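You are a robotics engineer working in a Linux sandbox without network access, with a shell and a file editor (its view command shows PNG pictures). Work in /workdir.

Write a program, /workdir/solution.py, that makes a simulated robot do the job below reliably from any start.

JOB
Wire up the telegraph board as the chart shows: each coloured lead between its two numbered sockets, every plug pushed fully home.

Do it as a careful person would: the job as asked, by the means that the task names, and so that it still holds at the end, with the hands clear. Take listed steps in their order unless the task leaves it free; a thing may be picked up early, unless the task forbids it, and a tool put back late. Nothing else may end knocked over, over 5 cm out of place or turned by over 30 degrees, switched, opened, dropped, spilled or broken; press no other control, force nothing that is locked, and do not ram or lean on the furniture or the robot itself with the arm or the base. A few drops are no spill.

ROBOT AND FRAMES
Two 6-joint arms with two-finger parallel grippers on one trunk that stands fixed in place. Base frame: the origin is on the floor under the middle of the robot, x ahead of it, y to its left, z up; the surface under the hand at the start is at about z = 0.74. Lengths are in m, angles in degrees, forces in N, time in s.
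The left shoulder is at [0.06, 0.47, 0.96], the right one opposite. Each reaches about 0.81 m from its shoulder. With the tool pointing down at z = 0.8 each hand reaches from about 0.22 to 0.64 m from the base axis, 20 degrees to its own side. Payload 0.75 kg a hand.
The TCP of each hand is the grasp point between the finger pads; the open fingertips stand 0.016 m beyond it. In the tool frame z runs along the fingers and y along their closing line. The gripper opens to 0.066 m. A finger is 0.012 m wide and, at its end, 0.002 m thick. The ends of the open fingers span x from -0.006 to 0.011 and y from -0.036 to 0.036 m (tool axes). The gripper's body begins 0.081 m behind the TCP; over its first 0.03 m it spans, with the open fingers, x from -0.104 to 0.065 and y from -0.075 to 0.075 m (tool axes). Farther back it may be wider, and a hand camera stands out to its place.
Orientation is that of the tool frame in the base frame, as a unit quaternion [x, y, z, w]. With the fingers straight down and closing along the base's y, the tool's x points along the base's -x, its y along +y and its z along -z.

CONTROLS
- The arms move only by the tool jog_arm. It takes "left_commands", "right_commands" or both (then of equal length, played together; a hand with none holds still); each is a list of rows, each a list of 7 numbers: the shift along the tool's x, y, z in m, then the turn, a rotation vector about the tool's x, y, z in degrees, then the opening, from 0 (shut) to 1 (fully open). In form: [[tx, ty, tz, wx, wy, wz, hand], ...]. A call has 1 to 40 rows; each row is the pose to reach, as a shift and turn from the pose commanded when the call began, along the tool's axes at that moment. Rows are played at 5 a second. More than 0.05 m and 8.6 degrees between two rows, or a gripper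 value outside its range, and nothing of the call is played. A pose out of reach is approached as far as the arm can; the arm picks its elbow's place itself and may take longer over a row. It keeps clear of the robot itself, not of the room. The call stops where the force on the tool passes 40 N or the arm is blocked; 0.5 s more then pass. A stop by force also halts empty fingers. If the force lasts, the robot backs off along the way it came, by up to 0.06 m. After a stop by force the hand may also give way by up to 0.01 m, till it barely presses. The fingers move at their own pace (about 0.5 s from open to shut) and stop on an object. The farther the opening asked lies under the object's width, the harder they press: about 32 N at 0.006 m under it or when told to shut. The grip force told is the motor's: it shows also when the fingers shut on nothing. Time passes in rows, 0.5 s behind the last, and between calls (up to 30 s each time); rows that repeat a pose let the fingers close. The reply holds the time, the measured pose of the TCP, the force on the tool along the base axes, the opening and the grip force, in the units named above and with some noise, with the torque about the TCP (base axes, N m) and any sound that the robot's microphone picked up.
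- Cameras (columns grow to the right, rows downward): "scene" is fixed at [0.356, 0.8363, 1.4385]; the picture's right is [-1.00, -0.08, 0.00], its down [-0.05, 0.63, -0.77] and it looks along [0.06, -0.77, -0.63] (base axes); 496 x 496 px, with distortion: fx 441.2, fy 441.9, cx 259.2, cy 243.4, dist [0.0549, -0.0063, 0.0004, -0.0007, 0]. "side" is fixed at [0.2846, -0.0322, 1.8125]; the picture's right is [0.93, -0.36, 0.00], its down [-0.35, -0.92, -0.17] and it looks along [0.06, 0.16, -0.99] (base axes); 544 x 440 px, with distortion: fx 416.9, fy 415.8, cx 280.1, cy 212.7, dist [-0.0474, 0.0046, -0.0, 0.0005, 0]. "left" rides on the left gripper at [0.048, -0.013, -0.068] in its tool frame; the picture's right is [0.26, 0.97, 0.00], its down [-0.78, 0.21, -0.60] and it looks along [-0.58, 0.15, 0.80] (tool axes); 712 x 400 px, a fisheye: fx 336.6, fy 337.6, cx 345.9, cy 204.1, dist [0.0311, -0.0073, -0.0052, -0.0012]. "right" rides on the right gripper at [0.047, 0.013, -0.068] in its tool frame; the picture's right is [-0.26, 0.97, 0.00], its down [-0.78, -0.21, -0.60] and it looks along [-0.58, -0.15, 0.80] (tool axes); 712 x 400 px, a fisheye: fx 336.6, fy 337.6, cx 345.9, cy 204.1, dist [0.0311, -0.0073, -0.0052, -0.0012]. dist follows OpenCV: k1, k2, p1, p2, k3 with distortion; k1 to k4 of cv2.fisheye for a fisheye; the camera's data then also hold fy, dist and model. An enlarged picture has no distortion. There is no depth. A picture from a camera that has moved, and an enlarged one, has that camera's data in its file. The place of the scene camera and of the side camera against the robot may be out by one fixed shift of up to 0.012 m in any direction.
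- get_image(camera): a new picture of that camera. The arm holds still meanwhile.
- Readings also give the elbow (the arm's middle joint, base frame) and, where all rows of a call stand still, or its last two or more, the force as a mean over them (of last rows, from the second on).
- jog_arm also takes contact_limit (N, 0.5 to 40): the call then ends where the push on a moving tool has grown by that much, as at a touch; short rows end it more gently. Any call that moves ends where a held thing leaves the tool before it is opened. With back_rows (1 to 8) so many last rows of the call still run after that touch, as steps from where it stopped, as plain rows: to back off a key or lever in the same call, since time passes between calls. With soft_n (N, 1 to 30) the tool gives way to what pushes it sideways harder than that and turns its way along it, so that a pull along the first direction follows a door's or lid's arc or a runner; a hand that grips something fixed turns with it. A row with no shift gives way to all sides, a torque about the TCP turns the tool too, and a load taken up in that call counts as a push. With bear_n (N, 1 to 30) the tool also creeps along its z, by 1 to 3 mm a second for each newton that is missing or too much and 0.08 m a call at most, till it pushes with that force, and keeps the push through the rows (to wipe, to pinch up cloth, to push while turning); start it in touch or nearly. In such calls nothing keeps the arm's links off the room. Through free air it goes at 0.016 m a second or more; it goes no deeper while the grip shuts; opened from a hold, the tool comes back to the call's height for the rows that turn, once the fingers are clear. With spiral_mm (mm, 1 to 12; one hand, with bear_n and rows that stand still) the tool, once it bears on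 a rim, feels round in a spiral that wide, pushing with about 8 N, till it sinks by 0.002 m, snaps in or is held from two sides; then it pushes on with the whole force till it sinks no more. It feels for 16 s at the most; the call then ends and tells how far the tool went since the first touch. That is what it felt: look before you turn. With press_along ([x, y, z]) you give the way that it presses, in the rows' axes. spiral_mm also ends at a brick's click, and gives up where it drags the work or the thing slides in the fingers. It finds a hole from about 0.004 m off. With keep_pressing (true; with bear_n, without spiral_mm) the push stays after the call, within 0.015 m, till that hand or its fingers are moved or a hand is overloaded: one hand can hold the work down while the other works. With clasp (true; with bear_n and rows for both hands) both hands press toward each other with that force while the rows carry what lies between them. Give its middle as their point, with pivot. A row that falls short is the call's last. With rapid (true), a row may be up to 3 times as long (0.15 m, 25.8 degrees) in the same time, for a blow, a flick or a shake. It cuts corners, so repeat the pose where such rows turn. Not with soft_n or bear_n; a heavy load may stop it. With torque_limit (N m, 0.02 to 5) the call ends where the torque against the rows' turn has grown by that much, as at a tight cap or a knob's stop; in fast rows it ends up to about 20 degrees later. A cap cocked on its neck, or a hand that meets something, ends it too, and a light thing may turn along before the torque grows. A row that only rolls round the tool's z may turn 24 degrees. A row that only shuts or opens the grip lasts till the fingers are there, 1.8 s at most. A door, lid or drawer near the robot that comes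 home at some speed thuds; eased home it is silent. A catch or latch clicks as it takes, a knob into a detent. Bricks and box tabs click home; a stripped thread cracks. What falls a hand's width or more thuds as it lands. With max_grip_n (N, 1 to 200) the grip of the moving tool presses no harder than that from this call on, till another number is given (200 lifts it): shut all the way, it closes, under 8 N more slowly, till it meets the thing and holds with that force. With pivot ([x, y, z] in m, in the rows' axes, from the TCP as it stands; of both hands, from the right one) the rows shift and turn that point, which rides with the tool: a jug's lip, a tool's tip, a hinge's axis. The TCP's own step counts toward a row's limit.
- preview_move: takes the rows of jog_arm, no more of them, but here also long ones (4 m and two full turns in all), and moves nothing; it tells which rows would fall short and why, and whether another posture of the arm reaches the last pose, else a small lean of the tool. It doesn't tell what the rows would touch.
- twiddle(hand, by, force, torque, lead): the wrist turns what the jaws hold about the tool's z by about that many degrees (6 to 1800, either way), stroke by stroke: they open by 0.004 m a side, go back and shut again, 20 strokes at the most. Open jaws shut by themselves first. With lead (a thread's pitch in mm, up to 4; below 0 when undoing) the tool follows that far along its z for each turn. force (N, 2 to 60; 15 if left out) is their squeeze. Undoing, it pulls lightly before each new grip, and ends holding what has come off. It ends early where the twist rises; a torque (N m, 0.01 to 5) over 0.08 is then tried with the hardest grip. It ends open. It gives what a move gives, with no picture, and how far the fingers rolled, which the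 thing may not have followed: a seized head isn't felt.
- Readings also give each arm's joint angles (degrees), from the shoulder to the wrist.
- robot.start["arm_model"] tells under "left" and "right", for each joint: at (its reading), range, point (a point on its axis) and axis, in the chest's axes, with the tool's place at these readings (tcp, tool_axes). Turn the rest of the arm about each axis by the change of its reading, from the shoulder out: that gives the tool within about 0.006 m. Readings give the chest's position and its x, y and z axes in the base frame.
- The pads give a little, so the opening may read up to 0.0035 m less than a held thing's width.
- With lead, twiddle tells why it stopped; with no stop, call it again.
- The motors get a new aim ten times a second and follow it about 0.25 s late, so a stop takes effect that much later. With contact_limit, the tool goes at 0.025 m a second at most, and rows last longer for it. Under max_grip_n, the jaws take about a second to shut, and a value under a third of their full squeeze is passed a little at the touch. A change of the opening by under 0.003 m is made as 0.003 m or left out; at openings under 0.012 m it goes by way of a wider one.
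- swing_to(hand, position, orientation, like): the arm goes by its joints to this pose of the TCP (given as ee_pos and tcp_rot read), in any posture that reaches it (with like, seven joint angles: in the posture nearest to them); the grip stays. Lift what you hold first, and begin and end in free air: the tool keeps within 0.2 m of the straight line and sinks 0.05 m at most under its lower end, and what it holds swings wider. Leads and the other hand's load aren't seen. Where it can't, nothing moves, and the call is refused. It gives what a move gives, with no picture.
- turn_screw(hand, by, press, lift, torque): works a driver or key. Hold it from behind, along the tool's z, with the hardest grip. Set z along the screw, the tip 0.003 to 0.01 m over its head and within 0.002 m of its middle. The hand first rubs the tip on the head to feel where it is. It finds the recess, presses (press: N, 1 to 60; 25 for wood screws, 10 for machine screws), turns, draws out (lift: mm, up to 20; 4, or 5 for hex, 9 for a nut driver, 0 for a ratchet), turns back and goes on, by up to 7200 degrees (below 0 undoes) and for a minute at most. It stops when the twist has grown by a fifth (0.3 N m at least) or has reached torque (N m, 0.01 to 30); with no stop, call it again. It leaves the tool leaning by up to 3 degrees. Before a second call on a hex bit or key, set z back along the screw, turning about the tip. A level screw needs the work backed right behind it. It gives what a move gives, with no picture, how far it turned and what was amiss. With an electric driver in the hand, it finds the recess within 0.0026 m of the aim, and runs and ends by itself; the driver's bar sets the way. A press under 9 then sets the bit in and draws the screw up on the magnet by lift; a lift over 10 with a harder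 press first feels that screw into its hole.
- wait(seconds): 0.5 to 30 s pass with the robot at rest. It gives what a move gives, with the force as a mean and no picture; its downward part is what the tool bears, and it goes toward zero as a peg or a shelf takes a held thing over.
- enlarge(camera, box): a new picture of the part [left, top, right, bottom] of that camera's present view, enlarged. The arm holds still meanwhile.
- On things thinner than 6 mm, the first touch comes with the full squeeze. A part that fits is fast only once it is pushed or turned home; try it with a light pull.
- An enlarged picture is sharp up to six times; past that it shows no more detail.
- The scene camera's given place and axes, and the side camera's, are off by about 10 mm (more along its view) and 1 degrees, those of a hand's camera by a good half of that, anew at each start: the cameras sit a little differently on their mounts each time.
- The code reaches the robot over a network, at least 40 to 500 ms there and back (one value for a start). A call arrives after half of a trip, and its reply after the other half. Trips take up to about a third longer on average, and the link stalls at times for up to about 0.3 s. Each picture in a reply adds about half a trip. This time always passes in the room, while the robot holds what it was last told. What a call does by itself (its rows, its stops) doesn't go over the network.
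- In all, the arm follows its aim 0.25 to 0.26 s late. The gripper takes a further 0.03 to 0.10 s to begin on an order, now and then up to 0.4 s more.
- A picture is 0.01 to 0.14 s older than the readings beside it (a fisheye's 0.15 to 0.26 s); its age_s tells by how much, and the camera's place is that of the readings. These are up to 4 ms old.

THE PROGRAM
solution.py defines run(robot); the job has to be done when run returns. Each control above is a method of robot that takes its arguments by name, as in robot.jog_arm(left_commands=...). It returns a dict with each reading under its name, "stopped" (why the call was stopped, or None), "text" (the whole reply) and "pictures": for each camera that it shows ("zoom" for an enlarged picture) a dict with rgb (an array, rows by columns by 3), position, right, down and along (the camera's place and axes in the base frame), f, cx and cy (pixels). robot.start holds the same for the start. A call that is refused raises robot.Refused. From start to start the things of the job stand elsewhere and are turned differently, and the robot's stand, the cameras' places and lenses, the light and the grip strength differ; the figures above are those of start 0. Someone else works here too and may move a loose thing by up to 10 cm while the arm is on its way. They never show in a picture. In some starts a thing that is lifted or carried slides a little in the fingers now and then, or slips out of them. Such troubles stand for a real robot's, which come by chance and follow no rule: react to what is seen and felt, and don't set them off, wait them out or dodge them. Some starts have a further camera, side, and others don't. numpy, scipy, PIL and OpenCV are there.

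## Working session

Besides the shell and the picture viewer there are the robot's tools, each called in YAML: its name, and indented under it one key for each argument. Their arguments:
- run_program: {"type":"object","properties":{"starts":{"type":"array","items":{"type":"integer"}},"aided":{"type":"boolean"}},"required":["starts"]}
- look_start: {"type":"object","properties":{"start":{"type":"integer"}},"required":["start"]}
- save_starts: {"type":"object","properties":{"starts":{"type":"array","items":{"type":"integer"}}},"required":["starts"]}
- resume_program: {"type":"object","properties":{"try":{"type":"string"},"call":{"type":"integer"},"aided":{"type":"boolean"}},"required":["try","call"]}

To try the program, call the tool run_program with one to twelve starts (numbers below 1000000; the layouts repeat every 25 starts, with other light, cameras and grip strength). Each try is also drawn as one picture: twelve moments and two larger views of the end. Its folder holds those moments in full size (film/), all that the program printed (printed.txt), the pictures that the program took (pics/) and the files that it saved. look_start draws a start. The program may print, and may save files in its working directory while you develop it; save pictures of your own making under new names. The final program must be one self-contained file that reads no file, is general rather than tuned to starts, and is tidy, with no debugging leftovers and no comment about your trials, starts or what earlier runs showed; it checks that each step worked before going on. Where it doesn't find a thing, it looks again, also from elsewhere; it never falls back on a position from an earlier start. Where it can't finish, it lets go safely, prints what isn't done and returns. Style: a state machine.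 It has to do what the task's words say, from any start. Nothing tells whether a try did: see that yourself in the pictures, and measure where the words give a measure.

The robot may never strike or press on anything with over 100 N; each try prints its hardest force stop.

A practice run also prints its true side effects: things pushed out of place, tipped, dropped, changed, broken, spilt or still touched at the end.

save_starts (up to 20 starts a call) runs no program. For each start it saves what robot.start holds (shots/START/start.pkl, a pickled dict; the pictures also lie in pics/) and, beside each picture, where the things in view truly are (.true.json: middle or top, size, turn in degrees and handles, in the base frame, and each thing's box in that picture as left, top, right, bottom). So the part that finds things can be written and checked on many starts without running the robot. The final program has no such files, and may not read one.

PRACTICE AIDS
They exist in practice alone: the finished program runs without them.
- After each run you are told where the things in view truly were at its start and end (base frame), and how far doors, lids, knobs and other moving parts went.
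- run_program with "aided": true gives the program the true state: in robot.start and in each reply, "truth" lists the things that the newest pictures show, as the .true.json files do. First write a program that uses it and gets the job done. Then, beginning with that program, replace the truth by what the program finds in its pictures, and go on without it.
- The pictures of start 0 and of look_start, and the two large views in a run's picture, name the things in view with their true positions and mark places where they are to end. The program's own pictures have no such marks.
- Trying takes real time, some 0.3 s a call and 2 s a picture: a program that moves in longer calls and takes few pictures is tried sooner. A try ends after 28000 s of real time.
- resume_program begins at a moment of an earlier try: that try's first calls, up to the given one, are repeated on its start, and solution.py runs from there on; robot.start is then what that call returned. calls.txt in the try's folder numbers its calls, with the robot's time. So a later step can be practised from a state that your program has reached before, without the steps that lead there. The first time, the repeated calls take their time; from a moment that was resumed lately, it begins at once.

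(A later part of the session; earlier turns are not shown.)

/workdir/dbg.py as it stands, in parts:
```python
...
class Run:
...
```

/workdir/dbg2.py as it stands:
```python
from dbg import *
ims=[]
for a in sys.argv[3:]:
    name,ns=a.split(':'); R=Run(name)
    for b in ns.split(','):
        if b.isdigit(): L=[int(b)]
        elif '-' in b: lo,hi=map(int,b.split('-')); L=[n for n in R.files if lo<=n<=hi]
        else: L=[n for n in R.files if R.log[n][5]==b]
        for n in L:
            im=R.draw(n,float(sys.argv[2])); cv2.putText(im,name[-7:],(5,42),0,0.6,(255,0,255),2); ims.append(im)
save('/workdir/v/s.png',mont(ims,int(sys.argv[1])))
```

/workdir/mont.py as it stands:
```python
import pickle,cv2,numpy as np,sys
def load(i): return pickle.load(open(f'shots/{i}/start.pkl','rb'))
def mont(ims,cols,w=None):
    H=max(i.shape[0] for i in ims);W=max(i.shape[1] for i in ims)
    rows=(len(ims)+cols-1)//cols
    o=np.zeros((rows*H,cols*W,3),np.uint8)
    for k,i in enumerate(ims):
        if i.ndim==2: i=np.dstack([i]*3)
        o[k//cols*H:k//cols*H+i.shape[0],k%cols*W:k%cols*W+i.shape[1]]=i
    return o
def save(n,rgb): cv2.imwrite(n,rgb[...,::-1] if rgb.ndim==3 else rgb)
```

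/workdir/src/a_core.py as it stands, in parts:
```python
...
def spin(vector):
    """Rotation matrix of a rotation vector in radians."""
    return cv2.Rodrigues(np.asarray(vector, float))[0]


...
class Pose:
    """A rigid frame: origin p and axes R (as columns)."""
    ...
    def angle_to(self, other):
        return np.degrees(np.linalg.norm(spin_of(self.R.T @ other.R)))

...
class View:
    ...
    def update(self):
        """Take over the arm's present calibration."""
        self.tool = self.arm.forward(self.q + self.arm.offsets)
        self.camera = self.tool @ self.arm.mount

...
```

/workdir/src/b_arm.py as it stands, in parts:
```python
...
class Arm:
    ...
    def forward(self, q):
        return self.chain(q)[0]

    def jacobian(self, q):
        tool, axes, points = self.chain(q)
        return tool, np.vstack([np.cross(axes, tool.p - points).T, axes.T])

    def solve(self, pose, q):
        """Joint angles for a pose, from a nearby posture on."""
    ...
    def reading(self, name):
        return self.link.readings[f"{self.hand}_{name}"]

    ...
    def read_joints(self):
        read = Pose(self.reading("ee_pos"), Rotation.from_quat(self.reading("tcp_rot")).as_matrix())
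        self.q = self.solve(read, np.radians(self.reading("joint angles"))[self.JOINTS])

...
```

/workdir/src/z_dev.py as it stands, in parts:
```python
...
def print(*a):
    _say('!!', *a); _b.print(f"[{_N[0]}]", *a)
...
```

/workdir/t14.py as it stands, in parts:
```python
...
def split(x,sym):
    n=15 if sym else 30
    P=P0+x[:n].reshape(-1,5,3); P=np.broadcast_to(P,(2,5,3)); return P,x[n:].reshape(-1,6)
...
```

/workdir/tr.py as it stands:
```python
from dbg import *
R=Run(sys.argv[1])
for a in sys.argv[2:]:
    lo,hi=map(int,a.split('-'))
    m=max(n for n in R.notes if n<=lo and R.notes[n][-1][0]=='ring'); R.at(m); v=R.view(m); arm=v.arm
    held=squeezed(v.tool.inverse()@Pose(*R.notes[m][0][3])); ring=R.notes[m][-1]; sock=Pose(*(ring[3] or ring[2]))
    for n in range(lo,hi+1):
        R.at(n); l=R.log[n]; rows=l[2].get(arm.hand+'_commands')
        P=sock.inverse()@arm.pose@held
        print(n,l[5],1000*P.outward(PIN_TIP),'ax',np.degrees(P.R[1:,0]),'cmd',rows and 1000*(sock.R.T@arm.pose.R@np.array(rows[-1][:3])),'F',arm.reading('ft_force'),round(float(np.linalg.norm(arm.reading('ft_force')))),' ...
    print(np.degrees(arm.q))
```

```bash
cd /workdir && cat > t40.py <<'E'
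from dbg import *
rowsout=[]
for name in sys.argv[1:]:
  for dd in sorted(glob.glob(f'/workdir/runs/{name}*')):
    R=Run(os.path.basename(dd)); j=R.job
    C={a.hand:a.forward(a.q) for a in j.arms}
    for n in sorted(R.log):
        l=R.log[n]
        if l[1]!='jog_arm': continue
        j.link.readings.update(l[3])
        for a in j.arms:
            rows=l[2].get(a.hand+'_commands')
            if not rows: continue
            qprev=a.q.copy(); a.read_joints(); r=rows[-1]
            C[a.hand]=C[a.hand]@Pose(r[:3],spin(np.radians(r[3:6])))
            st=l[3].get('stopped')
            q=qprev if st else a.q
            M=a.forward(q); qc=a.solve(C[a.hand],q)
            d=np.linalg.norm(C[a.hand].p-M.p)
            if d>0.03 or st: rowsout.append((d,os.path.basename(dd)[4:],n,a.hand[0],round(M.angle_to(C[a.hand]),1),np.degrees(qc-q),(st or '')[30:60],l[3][a.hand+'_ft_force'],l[4]))
            if st: C[a.hand]=a.forward(a.q)
rowsout.sort(key=lambda r:-r[0])
for r in rowsout[:45]: print(round(1000*r[0]),*r[1:])
print([ (round(1000*r[0]),r[4]) for r in rowsout if 'block' in r[6]])
E
python3 t40.py 025
```

```text
182 start38 646 l 11.6 [-15.6  -0.2  -2.   -1.   -1.4  -4.7] the arm was blocked; the comma [-4.7, 6.6, 4.1] None
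176 start38 645 l 12.7 [-14.7   0.1  -3.1  -2.   -0.1  -2.3]  [-29.1, 12.9, 4.4] None
165 start38 644 l 11.2 [-14.   -0.2  -3.1  -0.3  -0.6  -3.9]  [-26.6, 12.4, 3.5] None
161 start38 643 l 10.9 [-13.7  -0.3  -1.8  -2.8  -1.4  -2.1]  [-21.3, 3.5, 2.2] None
150 start38 625 l 9.7 [-12.5  -1.5  -2.1  -1.6  -1.7  -3.5]  [-21.7, 7.0, -1.5] None
149 start38 642 l 10.5 [-12.7   0.   -2.1  -1.7  -0.8  -2. ]  [-19.3, 6.2, 3.2] None
128 start38 624 l 8.0 [-10.9  -1.2  -1.9  -0.7  -1.5  -3.8]  [-16.5, 8.1, 5.3] None
128 start38 641 l 8.7 [-10.9  -0.   -2.1  -1.3  -0.7  -2.3]  [-16.8, 10.5, 1.8] None
111 start38 623 l 6.8 [-9.5 -1.  -1.  -2.1 -2.  -2.4]  [-10.0, 2.2, 2.2] None
111 start38 640 l 7.7 [-9.5  0.2 -1.5 -1.2 -0.4 -1.7]  [-11.3, 7.0, 5.4] None
95 start38 601 l 9.2 [-7.5  0.4 -1.6 -3.   1.6  2.6] the arm was blocked; the comma [-4.9, 7.2, 1.8] None
94 start38 958 l 6.5 [-8.4 -0.7 -3.1 -1.7 -0.8 -2.6] the force on the tool passed i [-1.5, 2.0, 5.0] None
94 start38 622 l 6.1 [-7.9 -0.8 -1.2 -1.5 -1.4 -1.7]  [-6.1, 4.8, -1.7] None
93 start38 836 l 8.3 [-7.9 -1.8 -1.7 -3.3 -2.3  0.2] the arm was blocked; the comma [-3.0, 1.5, 6.8] None
93 start29 538 r 6.8 [-7.9 -0.5 -0.6 -2.3 -1.3 -0.3]  the arm was blocked; the comm [0.4, -0.8, -0.4] snap
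90 start38 638 l 5.7 [-7.9  0.2 -0.9 -0.3 -0.7 -2.5]  [-7.0, 9.1, 2.7] None
90 start38 565 l 5.3 [-8.  -1.1  1.6 -2.5 -2.8 -0.3] the arm was blocked; the comma [-2.9, 5.7, 2.2] None
90 start38 639 l 5.7 [-7.9  0.2 -0.9 -0.3 -0.7 -2.5]  [-8.7, 9.6, 4.6] None
90 start48 411 l 7.3 [-7.4 -0.3 -0.4 -2.5 -0.1  1.1]  [-21.1, 1.8, 2.2] snap
89 start38 637 l 5.7 [-7.9  0.3 -1.1 -0.  -0.6 -2.7]  [-5.8, 7.8, 2.4] None
89 start38 635 l 5.6 [-8.   0.   0.1 -0.6 -1.3 -2. ]  [0.9, -2.4, 2.5] None
89 start38 636 l 5.7 [-8.   0.3 -0.8 -0.5 -1.1 -2.1]  [-3.6, 4.5, 2.5] None
89 start38 621 l 5.8 [-7.7 -0.5 -0.4 -0.8 -0.9 -1.8]  [-21.0, 0.3, 6.8] None
89 start38 585 l 5.8 [-7.7 -0.3  0.2 -2.2 -1.6 -0.5] the arm was blocked; the comma [-3.8, 7.1, 3.2] None
89 start38 634 l 5.5 [-7.9  0.1 -0.2 -0.6 -1.2 -2.1]  [-1.6, 0.9, 3.0] None
89 start38 632 l 5.7 [-7.8  0.2 -0.8 -1.  -1.1 -1.7]  [-4.9, 6.6, 4.2] None
89 start38 633 l 5.7 [-7.9  0.2 -0.6 -0.7 -1.1 -2. ]  [-2.6, 3.8, 3.3] None
88 start38 795 l 6.8 [-7.8 -0.8 -2.8 -2.  -0.4 -1.4] the arm was blocked; the comma [-2.9, 1.5, 5.6] None
88 start38 584 l 7.3 [-7.2  0.  -1.  -2.3  0.2  1.1]  [-24.4, 6.8, 1.6] None
87 start38 631 l 5.8 [-7.7  0.3 -1.  -0.7 -0.7 -1.9]  [-4.8, 8.2, 2.3] None
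86 start46 164 l 7.5 [-7.2 -0.4 -0.7 -1.6 -0.1  1.1]  [-24.5, 6.0, 2.9] None
86 start38 835 l 7.9 [-7.2 -1.7 -1.8 -3.  -2.5  0.1]  [-36.1, 7.4, 3.3] None
86 start29 537 r 6.6 [-7.3 -0.4 -0.8 -1.9 -0.5 -0.1]  [-19.6, -4.1, -1.6] None
85 start38 630 l 5.8 [-7.5 -1.6  0.2 -0.8 -0.9 -1.7]  [6.3, -7.9, -3.6] None
85 start38 1008 l 6.9 [-7.  -1.4 -2.9 -2.2 -1.3 -1.5] the force on the tool passed i [-3.6, 0.2, 5.7] None
85 start38 564 l 7.1 [-7.  -0.4  0.1 -2.5 -0.4  1.7]  [-20.1, 3.7, 1.6] None
84 start48 412 l 6.0 [-7.1 -0.7  0.  -3.  -1.6  0.6] the arm was blocked; the comma [-3.8, 5.2, 3.0] None
84 start38 620 l 6.6 [-6.9 -0.5 -1.4 -2.  -0.3  0.3]  [-26.3, 10.6, -2.1] None
84 start38 957 l 6.7 [-7.3 -1.2 -1.5 -3.5 -2.4 -0.5]  [-30.4, 3.9, 2.5] None
83 start48 410 l 6.6 [-6.9 -0.6 -0.7 -1.6 -0.5  0.4]  [-22.9, 9.9, 0.3] None
83 start38 935 l 6.9 [-6.7 -1.4 -3.1 -2.1 -1.4 -1.4] the force on the tool passed i [-2.1, 1.9, 5.9] None
82 start33 381 l 7.7 [-7.1 -0.4 -1.3 -2.4 -0.3  1.3]  [-27.2, 4.8, -2.2] None
82 start38 600 l 6.0 [-6.9 -0.4 -1.2 -1.3 -0.4 -0.7]  [-25.9, 11.7, 0.0] None
82 start38 794 l 6.4 [-7.  -1.1 -2.7 -2.1 -1.4 -1.7]  [-38.1, 11.1, 2.6] None
82 start38 858 l 6.7 [-6.5 -1.5 -3.  -2.5 -1.9 -1.8] the force on the tool passed i [-3.2, 3.4, 6.5] None
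[(182, np.float64(11.6)), (95, np.float64(9.2)), (93, np.float64(8.3)), (93, np.float64(6.8)), (90, np.float64(5.3)), (89, np.float64(5.8)), (88, np.float64(6.8)), (84, np.float64(6.0))]
```

```bash
cd /workdir && cat > t41.py <<'E'
from dbg import *
import matplotlib
E
python3 -c "import matplotlib; print(matplotlib.__version__)"; python3 - <<'E'
import pickle
d=pickle.load(open('/workdir/runs/025_start38/log.pkl','rb'))
for l in d['log']:
    if l[0] in (621,622,623,626): print(l[0],l[2],l[3]['text'][:700],'\n')
E
```

```text
621 {'left_commands': [[0.002430016474711413, 0.010011349111749012, 0.005405345279984489, -0.025177029580274613, 0.9173826409226614, 1.2202049639758323, 0.0]]} t: 930.9
left_ee_pos: [0.5158, -0.0118, 0.7838]
left_tcp_rot: [-0.032, 0.937, -0.15, 0.313]
left_ft_force: [-21.0, 0.3, 6.8]
left_ft_torque: [0.24, 0.34, 0.28]
left_width: 0.0117
left_grasp_force: 32.8
left_joint angles: [51.9, 56.0, 0.0, 62.4, -37.8, 30.0, 83.6]
left_elbow: [0.234, 0.2478, 1.078]
right_ee_pos: [0.3271, -0.4443, 0.998]
right_tcp_rot: [0.024, 0.999, 0.029, -0.004]
right_ft_force: [0.4, -0.4, 0.0]
right_ft_torque: [-0.02, 0.06, 0.01]
right_width: 0.0658
right_grasp_force: 0.0
right_joint angles: [3.0, -15.7, 0.0, 118.6, 3.4, 77.3, 4.9]
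right_elbow: [0.0359, -0.471, 1.2651]
left joints allow a turn about the tool's z of: [250.0, -90.0]
chest position: [-0.0008, 0.0001, 0.96]
ch 

622 {'left_commands': [[-0.010613269665330919, -0.004805484033200017, -0.003560736454414416, 1.0191204850880298, -1.072996453340399, 0.034897837440063105, 0.0]]} t: 932.3
left_ee_pos: [0.5157, -0.0105, 0.7838]
left_tcp_rot: [-0.032, 0.938, -0.149, 0.312]
left_ft_force: [-6.1, 4.8, -1.7]
left_ft_torque: [0.11, 0.22, 0.05]
left_width: 0.0117
left_grasp_force: 32.9
left_joint angles: [51.8, 55.9, 0.0, 62.6, -37.7, 30.2, 83.5]
left_elbow: [0.2341, 0.2482, 1.079]
right_ee_pos: [0.3271, -0.4443, 0.998]
right_tcp_rot: [0.024, 0.999, 0.029, -0.004]
right_ft_force: [-0.7, -0.2, -0.1]
right_ft_torque: [-0.07, 0.02, -0.03]
right_width: 0.0658
right_grasp_force: 0.2
right_joint angles: [3.0, -15.7, 0.0, 118.6, 3.4, 77.3, 4.9]
right_elbow: [0.0359, -0.471, 1.2651]
left joints allow a turn about the tool's z of: [260.0, -90.0]
chest position: [-0.0002, 0.0002, 0.9 

623 {'left_commands': [[-0.013578374252247715, 0.010500250320047599, 0.0033815000465425896, -0.29169609559145504, -1.723795556738427, -0.25722774704819545, 0.0]]} t: 933.3
left_ee_pos: [0.5158, -0.0111, 0.7837]
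left_tcp_rot: [-0.036, 0.935, -0.151, 0.319]
left_ft_force: [-10.0, 2.2, 2.2]
left_ft_torque: [0.26, 0.5, 0.32]
left_width: 0.0117
left_grasp_force: 32.7
left_joint angles: [52.1, 55.9, 0.0, 63.1, -40.3, 29.6, 86.4]
left_elbow: [0.2329, 0.2481, 1.0791]
right_ee_pos: [0.3271, -0.4443, 0.998]
right_tcp_rot: [0.024, 0.999, 0.029, -0.004]
right_ft_force: [-0.2, -0.5, -1.1]
right_ft_torque: [0.0, 0.0, -0.03]
right_width: 0.0658
right_grasp_force: 0.0
right_joint angles: [3.0, -15.7, 0.0, 118.6, 3.4, 77.3, 4.9]
right_elbow: [0.0359, -0.471, 1.2651]
left joints allow a turn about the tool's z of: [260.0, -90.0]
chest position: [-0.0005, 0.0003, 0.9601 

626 {'left_commands': [[0.029802560672946014, -0.019631695426203605, -0.008915780763718977, 1.0666947809081275, 1.644853127823961, 1.2191256372878863, 0.0], [0.05960512134589202, -0.03926339085240718, -0.017831561527437798, 2.133389561816257, 3.289706255647912, 2.4382512745757694, 0.0], [0.08940768201883795, -0.0588950862786108, -0.026747342291156693, 3.200084342724384, 4.934559383471877, 3.657376911863654, 0.0], [0.11921024269178397, -0.0785267817048144, -0.03566312305487567, 4.266779123632514, 6.579412511295833, 4.876502549151539, 0.0]]} t: 936.5
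left_ee_pos: [0.5149, -0.0096, 0.7842]
left_tcp_rot: [-0.041, 0.938, -0.147, 0.311]
left_ft_force: [6.0, 15.3, -0.8]
left_ft_torque: [-0.06, -0.03, -0.18]
left_width: 0.0117
left_grasp_force: 33.2
left_joint angles: [52.0, 55.8, 0.0, 62.7, -38.1, 30.7, 84.7]
left_elbow: [0.2329, 0.248, 1.0799]
right_ee_pos: [0.3271, -0.4443, 0.998]
right_tcp_rot: [0.024, 0.999, 0.029, -0.004]
right_ft_force: [-0.6, 0.2, 0.3]
right_ft_torque: [-0.04, 0.05, -0.04]
right_width: 0.0658
right_grasp_force: 0.0
right_joint angles: [3.0, -15.7, 0.0, 118.6, 3.4, 77.3, 4.9]
right_elbow: [0.0359, -0.471, 1.2651]
left joints allow a turn about the tool's z of: [260.0, -90.0]
chest position: [0.0002, 0.0002, 0.9 
Traceback (most recent call last):
  File "<string>", line 1, in <module>
    import matplotlib; print(matplotlib.__version__)
    ^^^^^^^^^^^^^^^^^
ModuleNotFoundError: No module named 'matplotlib'
```

```bash
cd /workdir && python3 - <<'E'
import pickle,collections,re
d=pickle.load(open('/workdir/runs/025_start38/log.pkl','rb'))
for l in d['log']:
    if l[0] in (565,621,622,623,626,627): print(l[0],repr(l[3]['text'][680:]),'\n')
print(d['log'][621][3].keys())
c=collections.Counter()
for l in d['log']:
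    for line in l[3]['text'].splitlines(): c[re.sub(r'[-\d.]+','#',line)[:110]]+=1
for k,v in c.items():
    if v<200: print(v,k)
E
cat > t41.py <<'E'
from dbg import *
D=[]
for name in sys.argv[1:]:
  for dd in sorted(glob.glob(f'/workdir/runs/{name}*')):
    R=Run(os.path.basename(dd)); j=R.job
    C={a.hand:a.forward(a.q) for a in j.arms}
    for n in sorted(R.log):
        l=R.log[n]
        if l[1]!='jog_arm': continue
        if 'start38' in dd and 621<n<647: continue
        j.link.readings.update(l[3])
        for a in j.arms:
            rows=l[2].get(a.hand+'_commands')
            if not rows: continue
            qprev=a.q.copy(); a.read_joints(); r=rows[-1]
            C[a.hand]=C[a.hand]@Pose(r[:3],spin(np.radians(r[3:6])))
            st=l[3].get('stopped')
            if st or ('start38' in dd and n==647): C[a.hand]=a.forward(a.q); continue
            qc=a.solve(C[a.hand],a.q); tool,J=a.jacobian(a.q)
            tau=J.T@np.r_[a.force,-np.array(a.reading('ft_torque'))]
            if l[5]=='nudge' and not ('start38' in dd and n>621): D.append(np.r_[np.degrees(qc-a.q),tau,int(dd[-2:]),a.side])
D=np.array(D); np.save('t41.npy',D)
im=np.full((800,1200,3),255,np.uint8)
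cols={29:(255,0,0),33:(0,160,0),38:(0,0,255),43:(200,200,0),46:(200,0,200),48:(0,0,0)}
for k in range(6):
    ox,oy=400*(k%3)+200,400*(k//3)+200; sx=190/np.abs(D[:,k]).max(); sy=190/np.abs(D[:,6+k]).max()
    cv2.line(im,(ox-190,oy),(ox+190,oy),(200,200,200)); cv2.line(im,(ox,oy-190),(ox,oy+190),(200,200,200))
    for r in D: cv2.circle(im,(int(ox+sx*r[k]),int(oy-sy*r[6+k])),1,cols.get(int(r[12]),(0,0,0)),-1)
    cv2.putText(im,f'j{k} {np.abs(D[:,k]).max():.1f}deg {np.abs(D[:,6+k]).max():.1f}Nm',(ox-190,oy-180),0,0.5,(0,0,0))
cv2.imwrite('v/s.png',im)
E
python3 t41.py 025
```

```text
565 '0, 0.0001, 0.96]\nchest axes: [[1.0, 0.0, 0.0001], [0.0, 1.0, -0.0001], [-0.0001, 0.0001, 1.0]]\nstops so far: 1\nstopped in row 1 (left hand): the arm was blocked; the commanded pose is now the measured one' 

621 '08, 0.0001, 0.96]\nchest axes: [[1.0, 0.0, 0.0009], [0.0, 1.0, -0.0003], [-0.0009, 0.0003, 1.0]]\nstops so far: 3' 

622 '-0.0002, 0.0002, 0.9601]\nchest axes: [[1.0, 0.0, 0.0001], [0.0, 1.0, -0.0002], [-0.0001, 0.0002, 1.0]]\nstops so far: 3' 

623 '0005, 0.0003, 0.9601]\nchest axes: [[1.0, 0.0, 0.0004], [0.0, 1.0, -0.0002], [-0.0004, 0.0002, 1.0]]\nstops so far: 3' 

626 '[0.0002, 0.0002, 0.9601]\nchest axes: [[1.0, 0.0, -0.0004], [0.0, 1.0, -0.0001], [0.0004, 0.0001, 1.0]]\nstops so far: 3' 

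627 " joints allow a turn about the tool's z of: [260.0, -90.0]\nchest position: [0.0, 0.0003, 0.9601]\nchest axes: [[1.0, 0.0, -0.0001], [0.0, 1.0, -0.0003], [0.0001, 0.0003, 1.0]]\nstops so far: 3" 

dict_keys(['stopped', 'text', 't', 'left_ee_pos', 'left_tcp_rot', 'left_ft_force', 'left_ft_torque', 'left_width', 'left_grasp_force', 'left_joint angles', 'left_elbow', 'right_ee_pos', 'right_tcp_rot', 'right_ft_force', 'right_ft_torque', 'right_width', 'right_grasp_force', 'right_joint angles', 'right_elbow', 'chest position', 'chest axes', "right joints allow a turn about the tool's z of", 'left_mean force', 'right_mean force', "left joints allow a turn about the tool's z of", 'taken', '2.24 times; it has an f, cx and cy of its own', '2.33 times; it has an f, cx and cy of its own', '2.34 times; it has an f, cx and cy of its own', 'heard', '2.69 times; it has an f, cx and cy of its own', '2.32 times; it has an f, cx and cy of its own', '2.31 times; it has an f, cx and cy of its own', '2.42 times; it has an f, cx and cy of its own', '2.30 times; it has an f, cx and cy of its own', '2.14 times; it has an f, cx and cy of its own', '2.25 times; it has an f, cx and cy of its own', '2.55 times; it has an f, cx and cy of its own', '2.20 times; it has an f, cx and cy of its own', '2.19 times; it has an f, cx and cy of its own', '2.53 times; it has an f, cx and cy of its own', '2.52 times; it has an f, cx and cy of its own', '2.77 times; it has an f, cx and cy of its own', '2.23 times; it has an f, cx and cy of its own', '2.26 times; it has an f, cx and cy of its own', '2.56 times; it has an f, cx and cy of its own', '2.28 times; it has an f, cx and cy of its own', '2.27 times; it has an f, cx and cy of its own', '2.44 times; it has an f, cx and cy of its own', '2.50 times; it has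 an f, cx and cy of its own', '2.81 times; it has an f, cx and cy of its own', '2.68 times; it has an f, cx and cy of its own', '2.43 times; it has an f, cx and cy of its own', 'stops so far', 'stopped in row 1 (left hand)', '2.71 times; it has an f, cx and cy of its own', '2.80 times; it has an f, cx and cy of its own', '2.83 times; it has an f, cx and cy of its own'])
176 right joints allow a turn about the tool's z of: [#, #]
91 left_mean force: [#, #, #]
91 right_mean force: [#, #, #]
108 taken
73 # times; it has an f, cx and cy of its own
10 heard: snap
189 stops so far: #
6 stopped in row # (left hand): the arm was blocked; the commanded pose is now the measured one
1 heard: thud
8 stopped in row # (left hand): the force on the tool passed its limit at # N (the readings are from after the s
```

View /workdir/v/s.png

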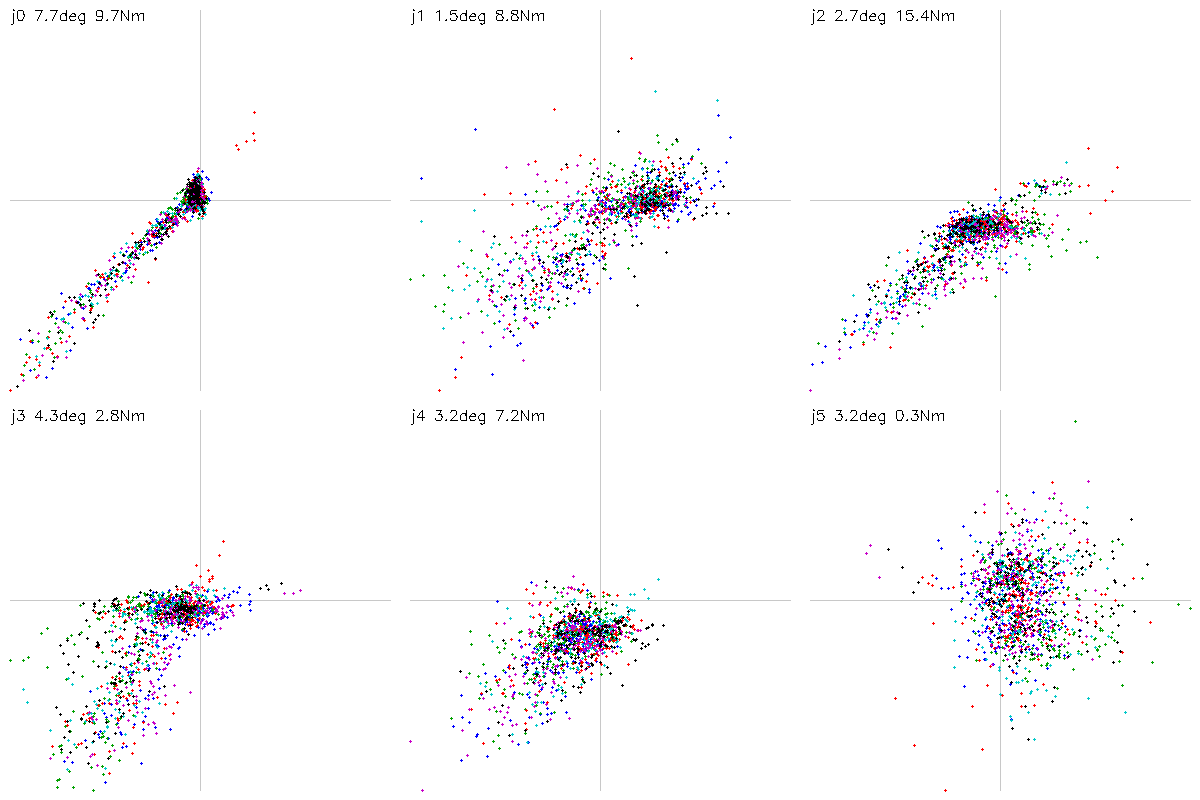

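```bash
cd /workdir && python3 dbg2.py 3 0.6 025_start38:754,777,798,817,839,917 && ls runs/025_start38 runs/025_start38/film | head -40; python3 tr.py 025_start38 808-816 | cut -c1-200
```

```text
runs/025_start38:
calls.txt
film
film.png
log.pkl
out.txt
pics
printed.txt
solution.py

runs/025_start38/film:
00_0s.png
01_65s.png
02_98s.png
03_155s.png
04_239s.png
05_369s.png
06_505s.png
07_662s.png
08_791s.png
09_975s.png
10_1126s.png
11_1385s.png
808 set_fingers [ 3.4  0.  -1. ] ax [ 0.1 -2.3] cmd [0. 0. 0.] F [-9.3, 8.2, 3.4] 13 T [-0.13, -0.16, -0.07] 0.0117 
809 nudge [ 3.5 -0.6 -1.1] ax [ 0.3 -1.9] cmd [11.3  8.9  3.9] F [-9.3, 1.6, 3.5] 10 T [0.18, 0.25, 0.28] 0.0117 
810 nudge [ 4.1 -1.1 -1.6] ax [ 0.1 -1.4] cmd [6.8 0.3 5.5] F [-15.9, 3.1, 9.0] 19 T [0.26, 0.29, 0.33] 0.0117 
811 nudge [ 5.  -1.6 -1.5] ax [ 0.1 -1.1] cmd [ 8.7 -0.2  9.4] F [-17.5, 5.1, -4.3] 19 T [0.28, 0.65, 0.34] 0.0117 
812 nudge [ 5.1 -1.6 -1.8] ax [-0.  -0.6] cmd [ 4.4  4.5 -1.7] F [-21.8, 7.1, 4.0] 23 T [0.26, 0.58, 0.35] 0.0117 snap
813 nudge [ 5.1 -2.  -1.7] ax [-0.2 -0.6] cmd [9.2 5.8 4.5] F [-29.6, 10.8, 3.1] 32 T [0.31, 0.56, 0.37] 0.0117 
814 relax [ 5.2 -1.  -1.8] ax [-0.  -0.7] cmd [-36.5 -23.6  -9.9] F [-8.7, 6.8, 1.8] 11 T [-0.11, -0.06, -0.07] 0.0117 
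815 set_fingers [ 6.6 -2.1 -0.4] ax [-0.3 -0.6] cmd [0. 0. 0.] F [-1.7, 1.0, -1.2] 2 T [0.25, 0.08, 0.09] 0.0257 
816 move [-8.2 -1.1 31.2] ax [-0.4 -0.8] cmd [-17.4   3.8  34.6] F [6.5, -7.2, -3.7] 10 T [-0.15, -0.16, -0.1] 0.0257 
[ 44.1  41.6  77.1 -25.7  47.1  56.6]
```

View /workdir/v/s.png

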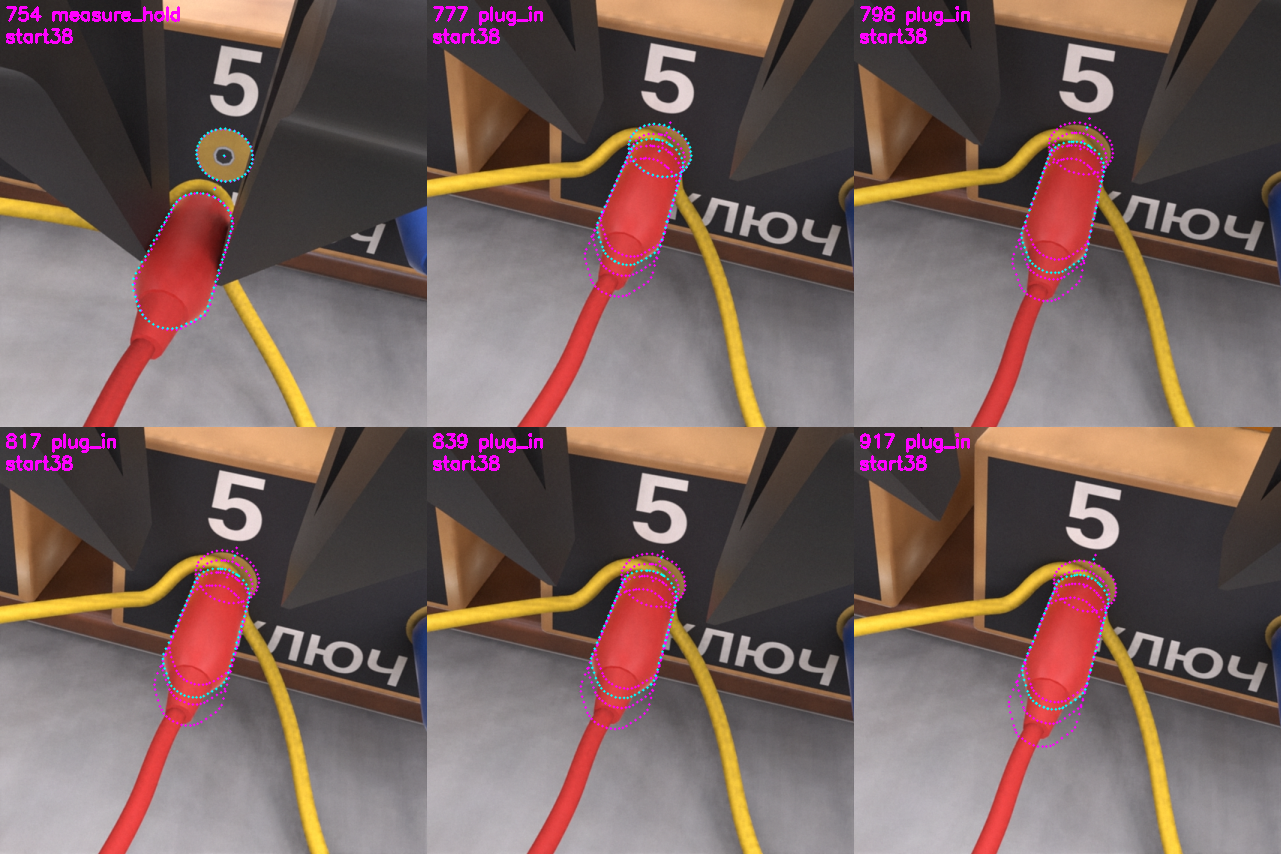

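```bash
cd /workdir && sed -n 100,110p runs/025_start38/out.txt | cut -c1-160; python3 dbg2.py 4 0.45 025_start38:716-752
```

```text
[717] pick_up red l (22, 0, 0) [429. 161. 747.] h-52 -> 5 cost 0.0
[719] !! pick_up: the plug does not lie as planned
[719] recover
[722] pick_up red l (22, 0, 0) [429. 161. 747.] h-54 -> 5 cost 0.0
[736] !! pick_up: the fingers shut to 13.3 mm, which is not a plug
[736] recover
[740] pick_up red l (22, 0, 0) [431. 170. 748.] h-59 -> 5 cost 0.0
[749]   grasp ('body', np.float64(-0.0145)) w 0.0122 off [ 4.7 -1.6 12.1] plug dz -0.6 open 28.1
[751]   hold [ 5.2 12.1] p22.7 -> [ 5.8 10.8] p23.3 ag 1.00/1
[754]   hold [ 5.8 10.8] p23.3 -> [ 6.1 10.2] p24.5 ag 1.00/1
[774]   push 5 aim [0. 0.] IN SILENT n 8 11 ring [0.  0.1 0. ] entry [-1.3  0.1  0.4] idle 7.0 3.4/13 4.2/13 7.5/10 8.3/18 8.6/20 10.2/17 10.6/22 11.8/31 12.0/2
```

View /workdir/v/s.png

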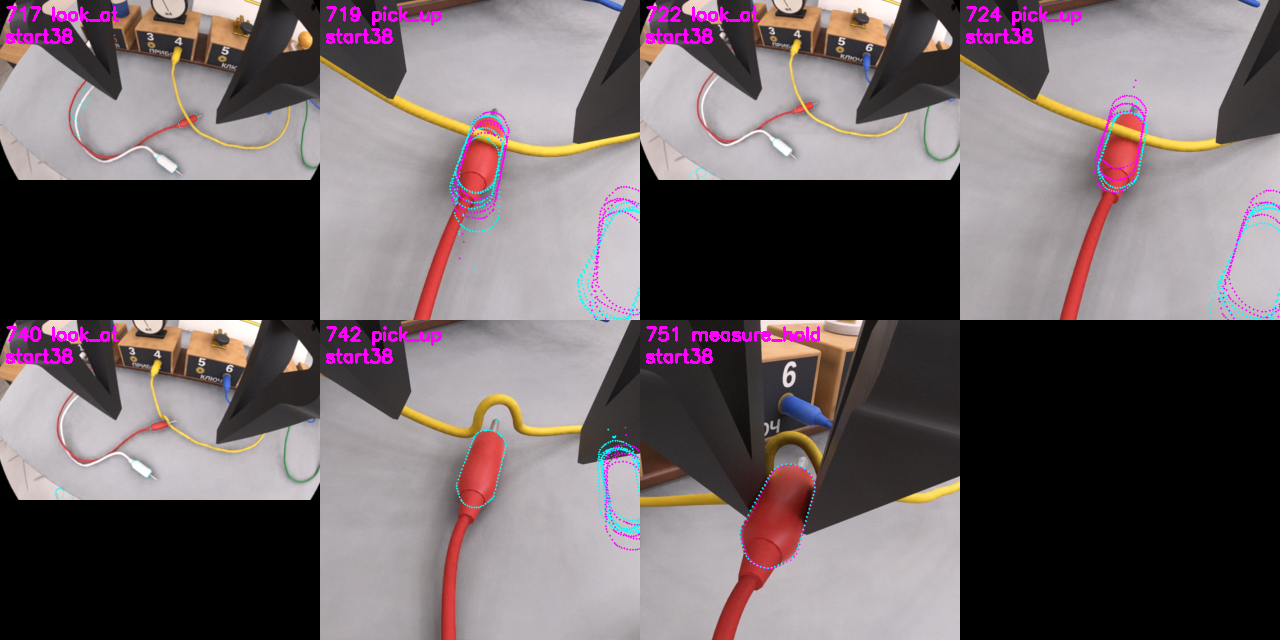

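```bash
cd /workdir && python3 - <<'E'
import glob,re,collections
for d in sorted(glob.glob('runs/0[12][0-9]_start*')):
    try: L=open(d+'/out.txt').read().splitlines()
    except: continue
    o=[]
    for l in L:
        m=re.search(r'push (\d+) .* (snap|SILENT) .*idle (\S+) (.*)',l)
        if m:
            f=[float(x.split('/')[1]) for x in m[4].split() if '/' in x]
            if len(f)>1: o.append(f"{m[1]}:{(f[-2] if m[2]=='snap' else max(f))-float(m[3]):.0f}{'' if m[2]=='snap' else '!'}")
    if len(o)>3: print(d[5:],' '.join(o))
E
python3 - <<'E'
import pickle
d=pickle.load(open('/workdir/runs/025_start38/log.pkl','rb'))
print({k:v[0] for k,v in d['snap'].items() if 525<k<600 or 700<k<780})
E
sed -n 1,3p /workdir/runs/025_start38/calls.txt; sed -n 545,548p /workdir/runs/025_start38/calls.txt | cut -c1-100
```

```text
{532: 'confirm', 533: 'find_plug', 535: 'pick_up', 546: 'insert', 567: 'confirm', 712: 'confirm', 713: 'find_plug', 717: 'pick_up', 719: 'recover', 720: 'find_plug', 722: 'pick_up', 736: 'recover', 738: 'find_plug', 740: 'pick_up', 751: 'insert', 776: 'confirm'}
1 3.3 s jog_arm
2 5.6 s jog_arm
3 5.9 s get_image
545 852.2 s jog_arm
546 852.5 s enlarge
547 855.3 s jog_arm
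548 857.4 s jog_armTraceback (most recent call last):
  File "<stdin>", line 10, in <module>
ValueError: could not convert string to float: '['
```

```bash
cd /workdir && cat > pf.py <<'E'
import glob,re,collections,sys
for d in sorted(glob.glob(f'runs/{sys.argv[1]}_start*')):
    try: L=open(d+'/out.txt').read().splitlines()
    except: continue
    o=[]
    for l in L:
        m=re.search(r'push (\d+) .* (snap|SILENT) .*idle ([-\d.]+) (.*)',l)
        if m:
            f=[float(x.split('/')[1]) for x in m[4].split() if '/' in x]
            if len(f)>1: o.append(f"{m[1]}:{(f[-2] if m[2]=='snap' else max(f))-float(m[3]):.0f}{'' if m[2]=='snap' else '!'}")
    if len(o)>3: print(d[5:],' '.join(o))
E
python3 pf.py '0[12][0-9]'
```

```text
020_start0 1:12 3:8 10:13 9:9 6:13 4:6 7:15 2:9
020_start1 1:17! 1:13 3:6 10:12 8:11 9:18 6:11 7:13 4:14 5:7 2:16
020_start2 1:12 3:10 10:11 8:25! 8:4 9:17 6:11 4:11 7:6 5:11 2:14
020_start5 1:23 3:17 10:10 8:6 9:8 6:11 7:20 4:15! 4:12 5:14 2:26!
025_start29 3:12 1:20 10:10 9:12 6:8 4:10 7:8 2:17 5:13 8:19
025_start33 3:8 1:22! 1:4 10:12 8:19 9:17 6:10 4:12 7:8 5:8 2:12
025_start38 1:19 10:18 8:15! 8:7 9:16 6:15 4:11 7:16! 7:14! 7:13! 7:20! 7:18! 7:7 2:20 5:24! 5:25! 5:13 5:26! 5:24! 5:10! 3:6 5:17! 5:23! 5:13! 5:15! 5:16!
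025_start43 3:16 1:13 8:8 10:10 9:16 4:14 7:5 2:6 5:9
025_start46 3:19 1:20 8:16 10:16 9:16 6:9 4:14 7:8 2:14 5:8
025_start48 3:6 1:9 8:20 10:16 9:15 6:8 4:12 7:9! 7:17 2:9 5:11
```

```bash
cd /workdir && for s in 29 33 38 43 46 48; do echo == $s; grep -h "pick_up [a-z]* [lr]\|lay_down\|draw_free" runs/025_start$s/out.txt | grep -A1 "blue" | grep -v "^--\|yellow\|white\|green\|red" | head -14 | cut -c1-120; done; grep -h "grasp" runs/025*/out.txt | awk '{for(i=1;i<=NF;i++) if($i=="w") print $(i+1)}' | sort | uniq -c | tr '\n' ' '
```

```text
== 29
[257] pick_up blue r (22, 0, 0) [ 364. -135.  746.] h-14 -> 9 cost 0.0
[267] draw_free
[297] pick_up blue l (22, -10, 0) [408. -25. 746.] h24 -> 6 cost 1.5
== 33
[304] pick_up blue r (18, 0, 0) [ 390. -191.  744.] h26 -> 9 cost 0.3
[315] draw_free
[346] pick_up blue l (22, -10, 0) [395. -49. 744.] h22 -> 6 cost 2.3
== 38
[350] pick_up blue r (22, 0, 0) [ 483. -219.  747.] h6 -> 9 cost 0.0
[361] draw_free
[393] pick_up blue r (22, 0, 0) [420. -90. 748.] h20 -> [389. -23. 748.] h-0 cost 0.5
[402] lay_down blue r (22, 0, 0) [420. -90. 748.] h19 -> [389. -23. 748.] h-0 cost 0.5
[416] pick_up blue r (22, 0, 0) [409. -29. 747.] h51 -> [349. -23. 748.] h-0 cost 0.7
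[425] lay_down blue r (22, 0, 0) [408. -28. 748.] h50 -> [349. -23. 748.] h-0 cost 0.7
[439] pick_up blue r (22, 0, 0) [353. -23. 748.] h64 -> [409. -23. 748.] h-0 cost 0.7
[448] lay_down blue r (22, 0, 0) [353. -22. 748.] h63 -> [409. -23. 748.] h-0 cost 0.7
[458] pick_up blue l (22, -10, 0) [400. -25. 747.] h36 -> 6 cost 2.7
== 43
[204] pick_up blue r (22, 0, 0) [ 454. -188.  747.] h-30 -> 9 cost 0.0
[214] draw_free
[221] lay_down blue r (22, 0, 0) [ 454. -188.  748.] h-32 -> [ 462. -238.  747.] h0 cost 0.3
[230] pick_up blue r (22, 0, 0) [ 469. -236.  747.] h10 -> 9 cost 0.1
[269] pick_up blue r (22, 0, 180) [459. -98. 748.] h163 -> [383. -51. 747.] h-30 cost 2.6
[281] lay_down blue r (22, 0, 180) [452. -95. 765.] h166 -> [383. -51. 747.] h-30 cost 2.6
[292] pick_up blue r (8, 0, 0) [424. -54. 747.] h-149 -> [381. -18. 747.] h0 cost 2.0
[301] pick_up blue r (8, 0, 0) [423. -53. 748.] h-147 -> [381. -18. 747.] h0 cost 2.0
[310] pick_up blue r (8, 0, 0) [423. -53. 748.] h-147 -> [381. -18. 747.] h0 cost 2.0
[319] pick_up blue r (8, 0, 0) [423. -53. 748.] h-148 -> [381. -18. 747.] h0 cost 2.0
[504] pick_up blue r (8, 0, 0) [424. -53. 748.] h-148 -> [381. -18. 747.] h0 cost 2.0
[513] pick_up blue r (8, 0, 0) [424. -54. 748.] h-147 -> [381. -18. 747.] h0 cost 2.0
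[522] pick_up blue r (8, 0, 0) [424. -54. 748.] h-148 -> [381. -18. 747.] h0 cost 2.0
[531] pick_up blue r (8, 0, 0) [423. -53. 747.] h-147 -> [381. -18. 747.] h0 cost 2.0
== 46
[206] pick_up blue r (22, 0, 0) [ 411. -168.  748.] h-22 -> 9 cost 0.0
[215] draw_free
[248] pick_up blue r (22, 0, 0) [ 430. -106.  747.] h-23 -> [391. -13. 748.] h-0 cost 0.3
[257] lay_down blue r (22, 0, 0) [ 428. -105.  748.] h-24 -> [391. -13. 748.] h-0 cost 0.3
[266] pick_up blue l (18, -10, 0) [402. -10. 747.] h39 -> 6 cost 1.6
== 48
[200] pick_up blue r (35, 0, 0) [ 493. -158.  746.] h-6 -> 9 cost 0.4
[213] draw_free
[246] pick_up blue r (22, 0, 0) [413. -58. 746.] h18 -> [404.  -3. 746.] h-0 cost 0.3
[256] lay_down blue r (22, 0, 0) [414. -57. 746.] h18 -> [404.  -3. 746.] h-0 cost 0.3
[270] pick_up blue l (22, -5, 0) [406.  -1. 746.] h32 -> 6 cost 1.4
      1 0.0017       2 0.0019       1 0.0021       1 0.0022       1 0.0024      16 0.0117      19 0.0118      18 0.0119      12 0.012       1 0.0121       4 0.0122       1 0.0123       1 0.0125 
```

```bash
cd /workdir && python3 dbg2.py 3 0.6 025_start43:266-295
```

```text
(no output)
```

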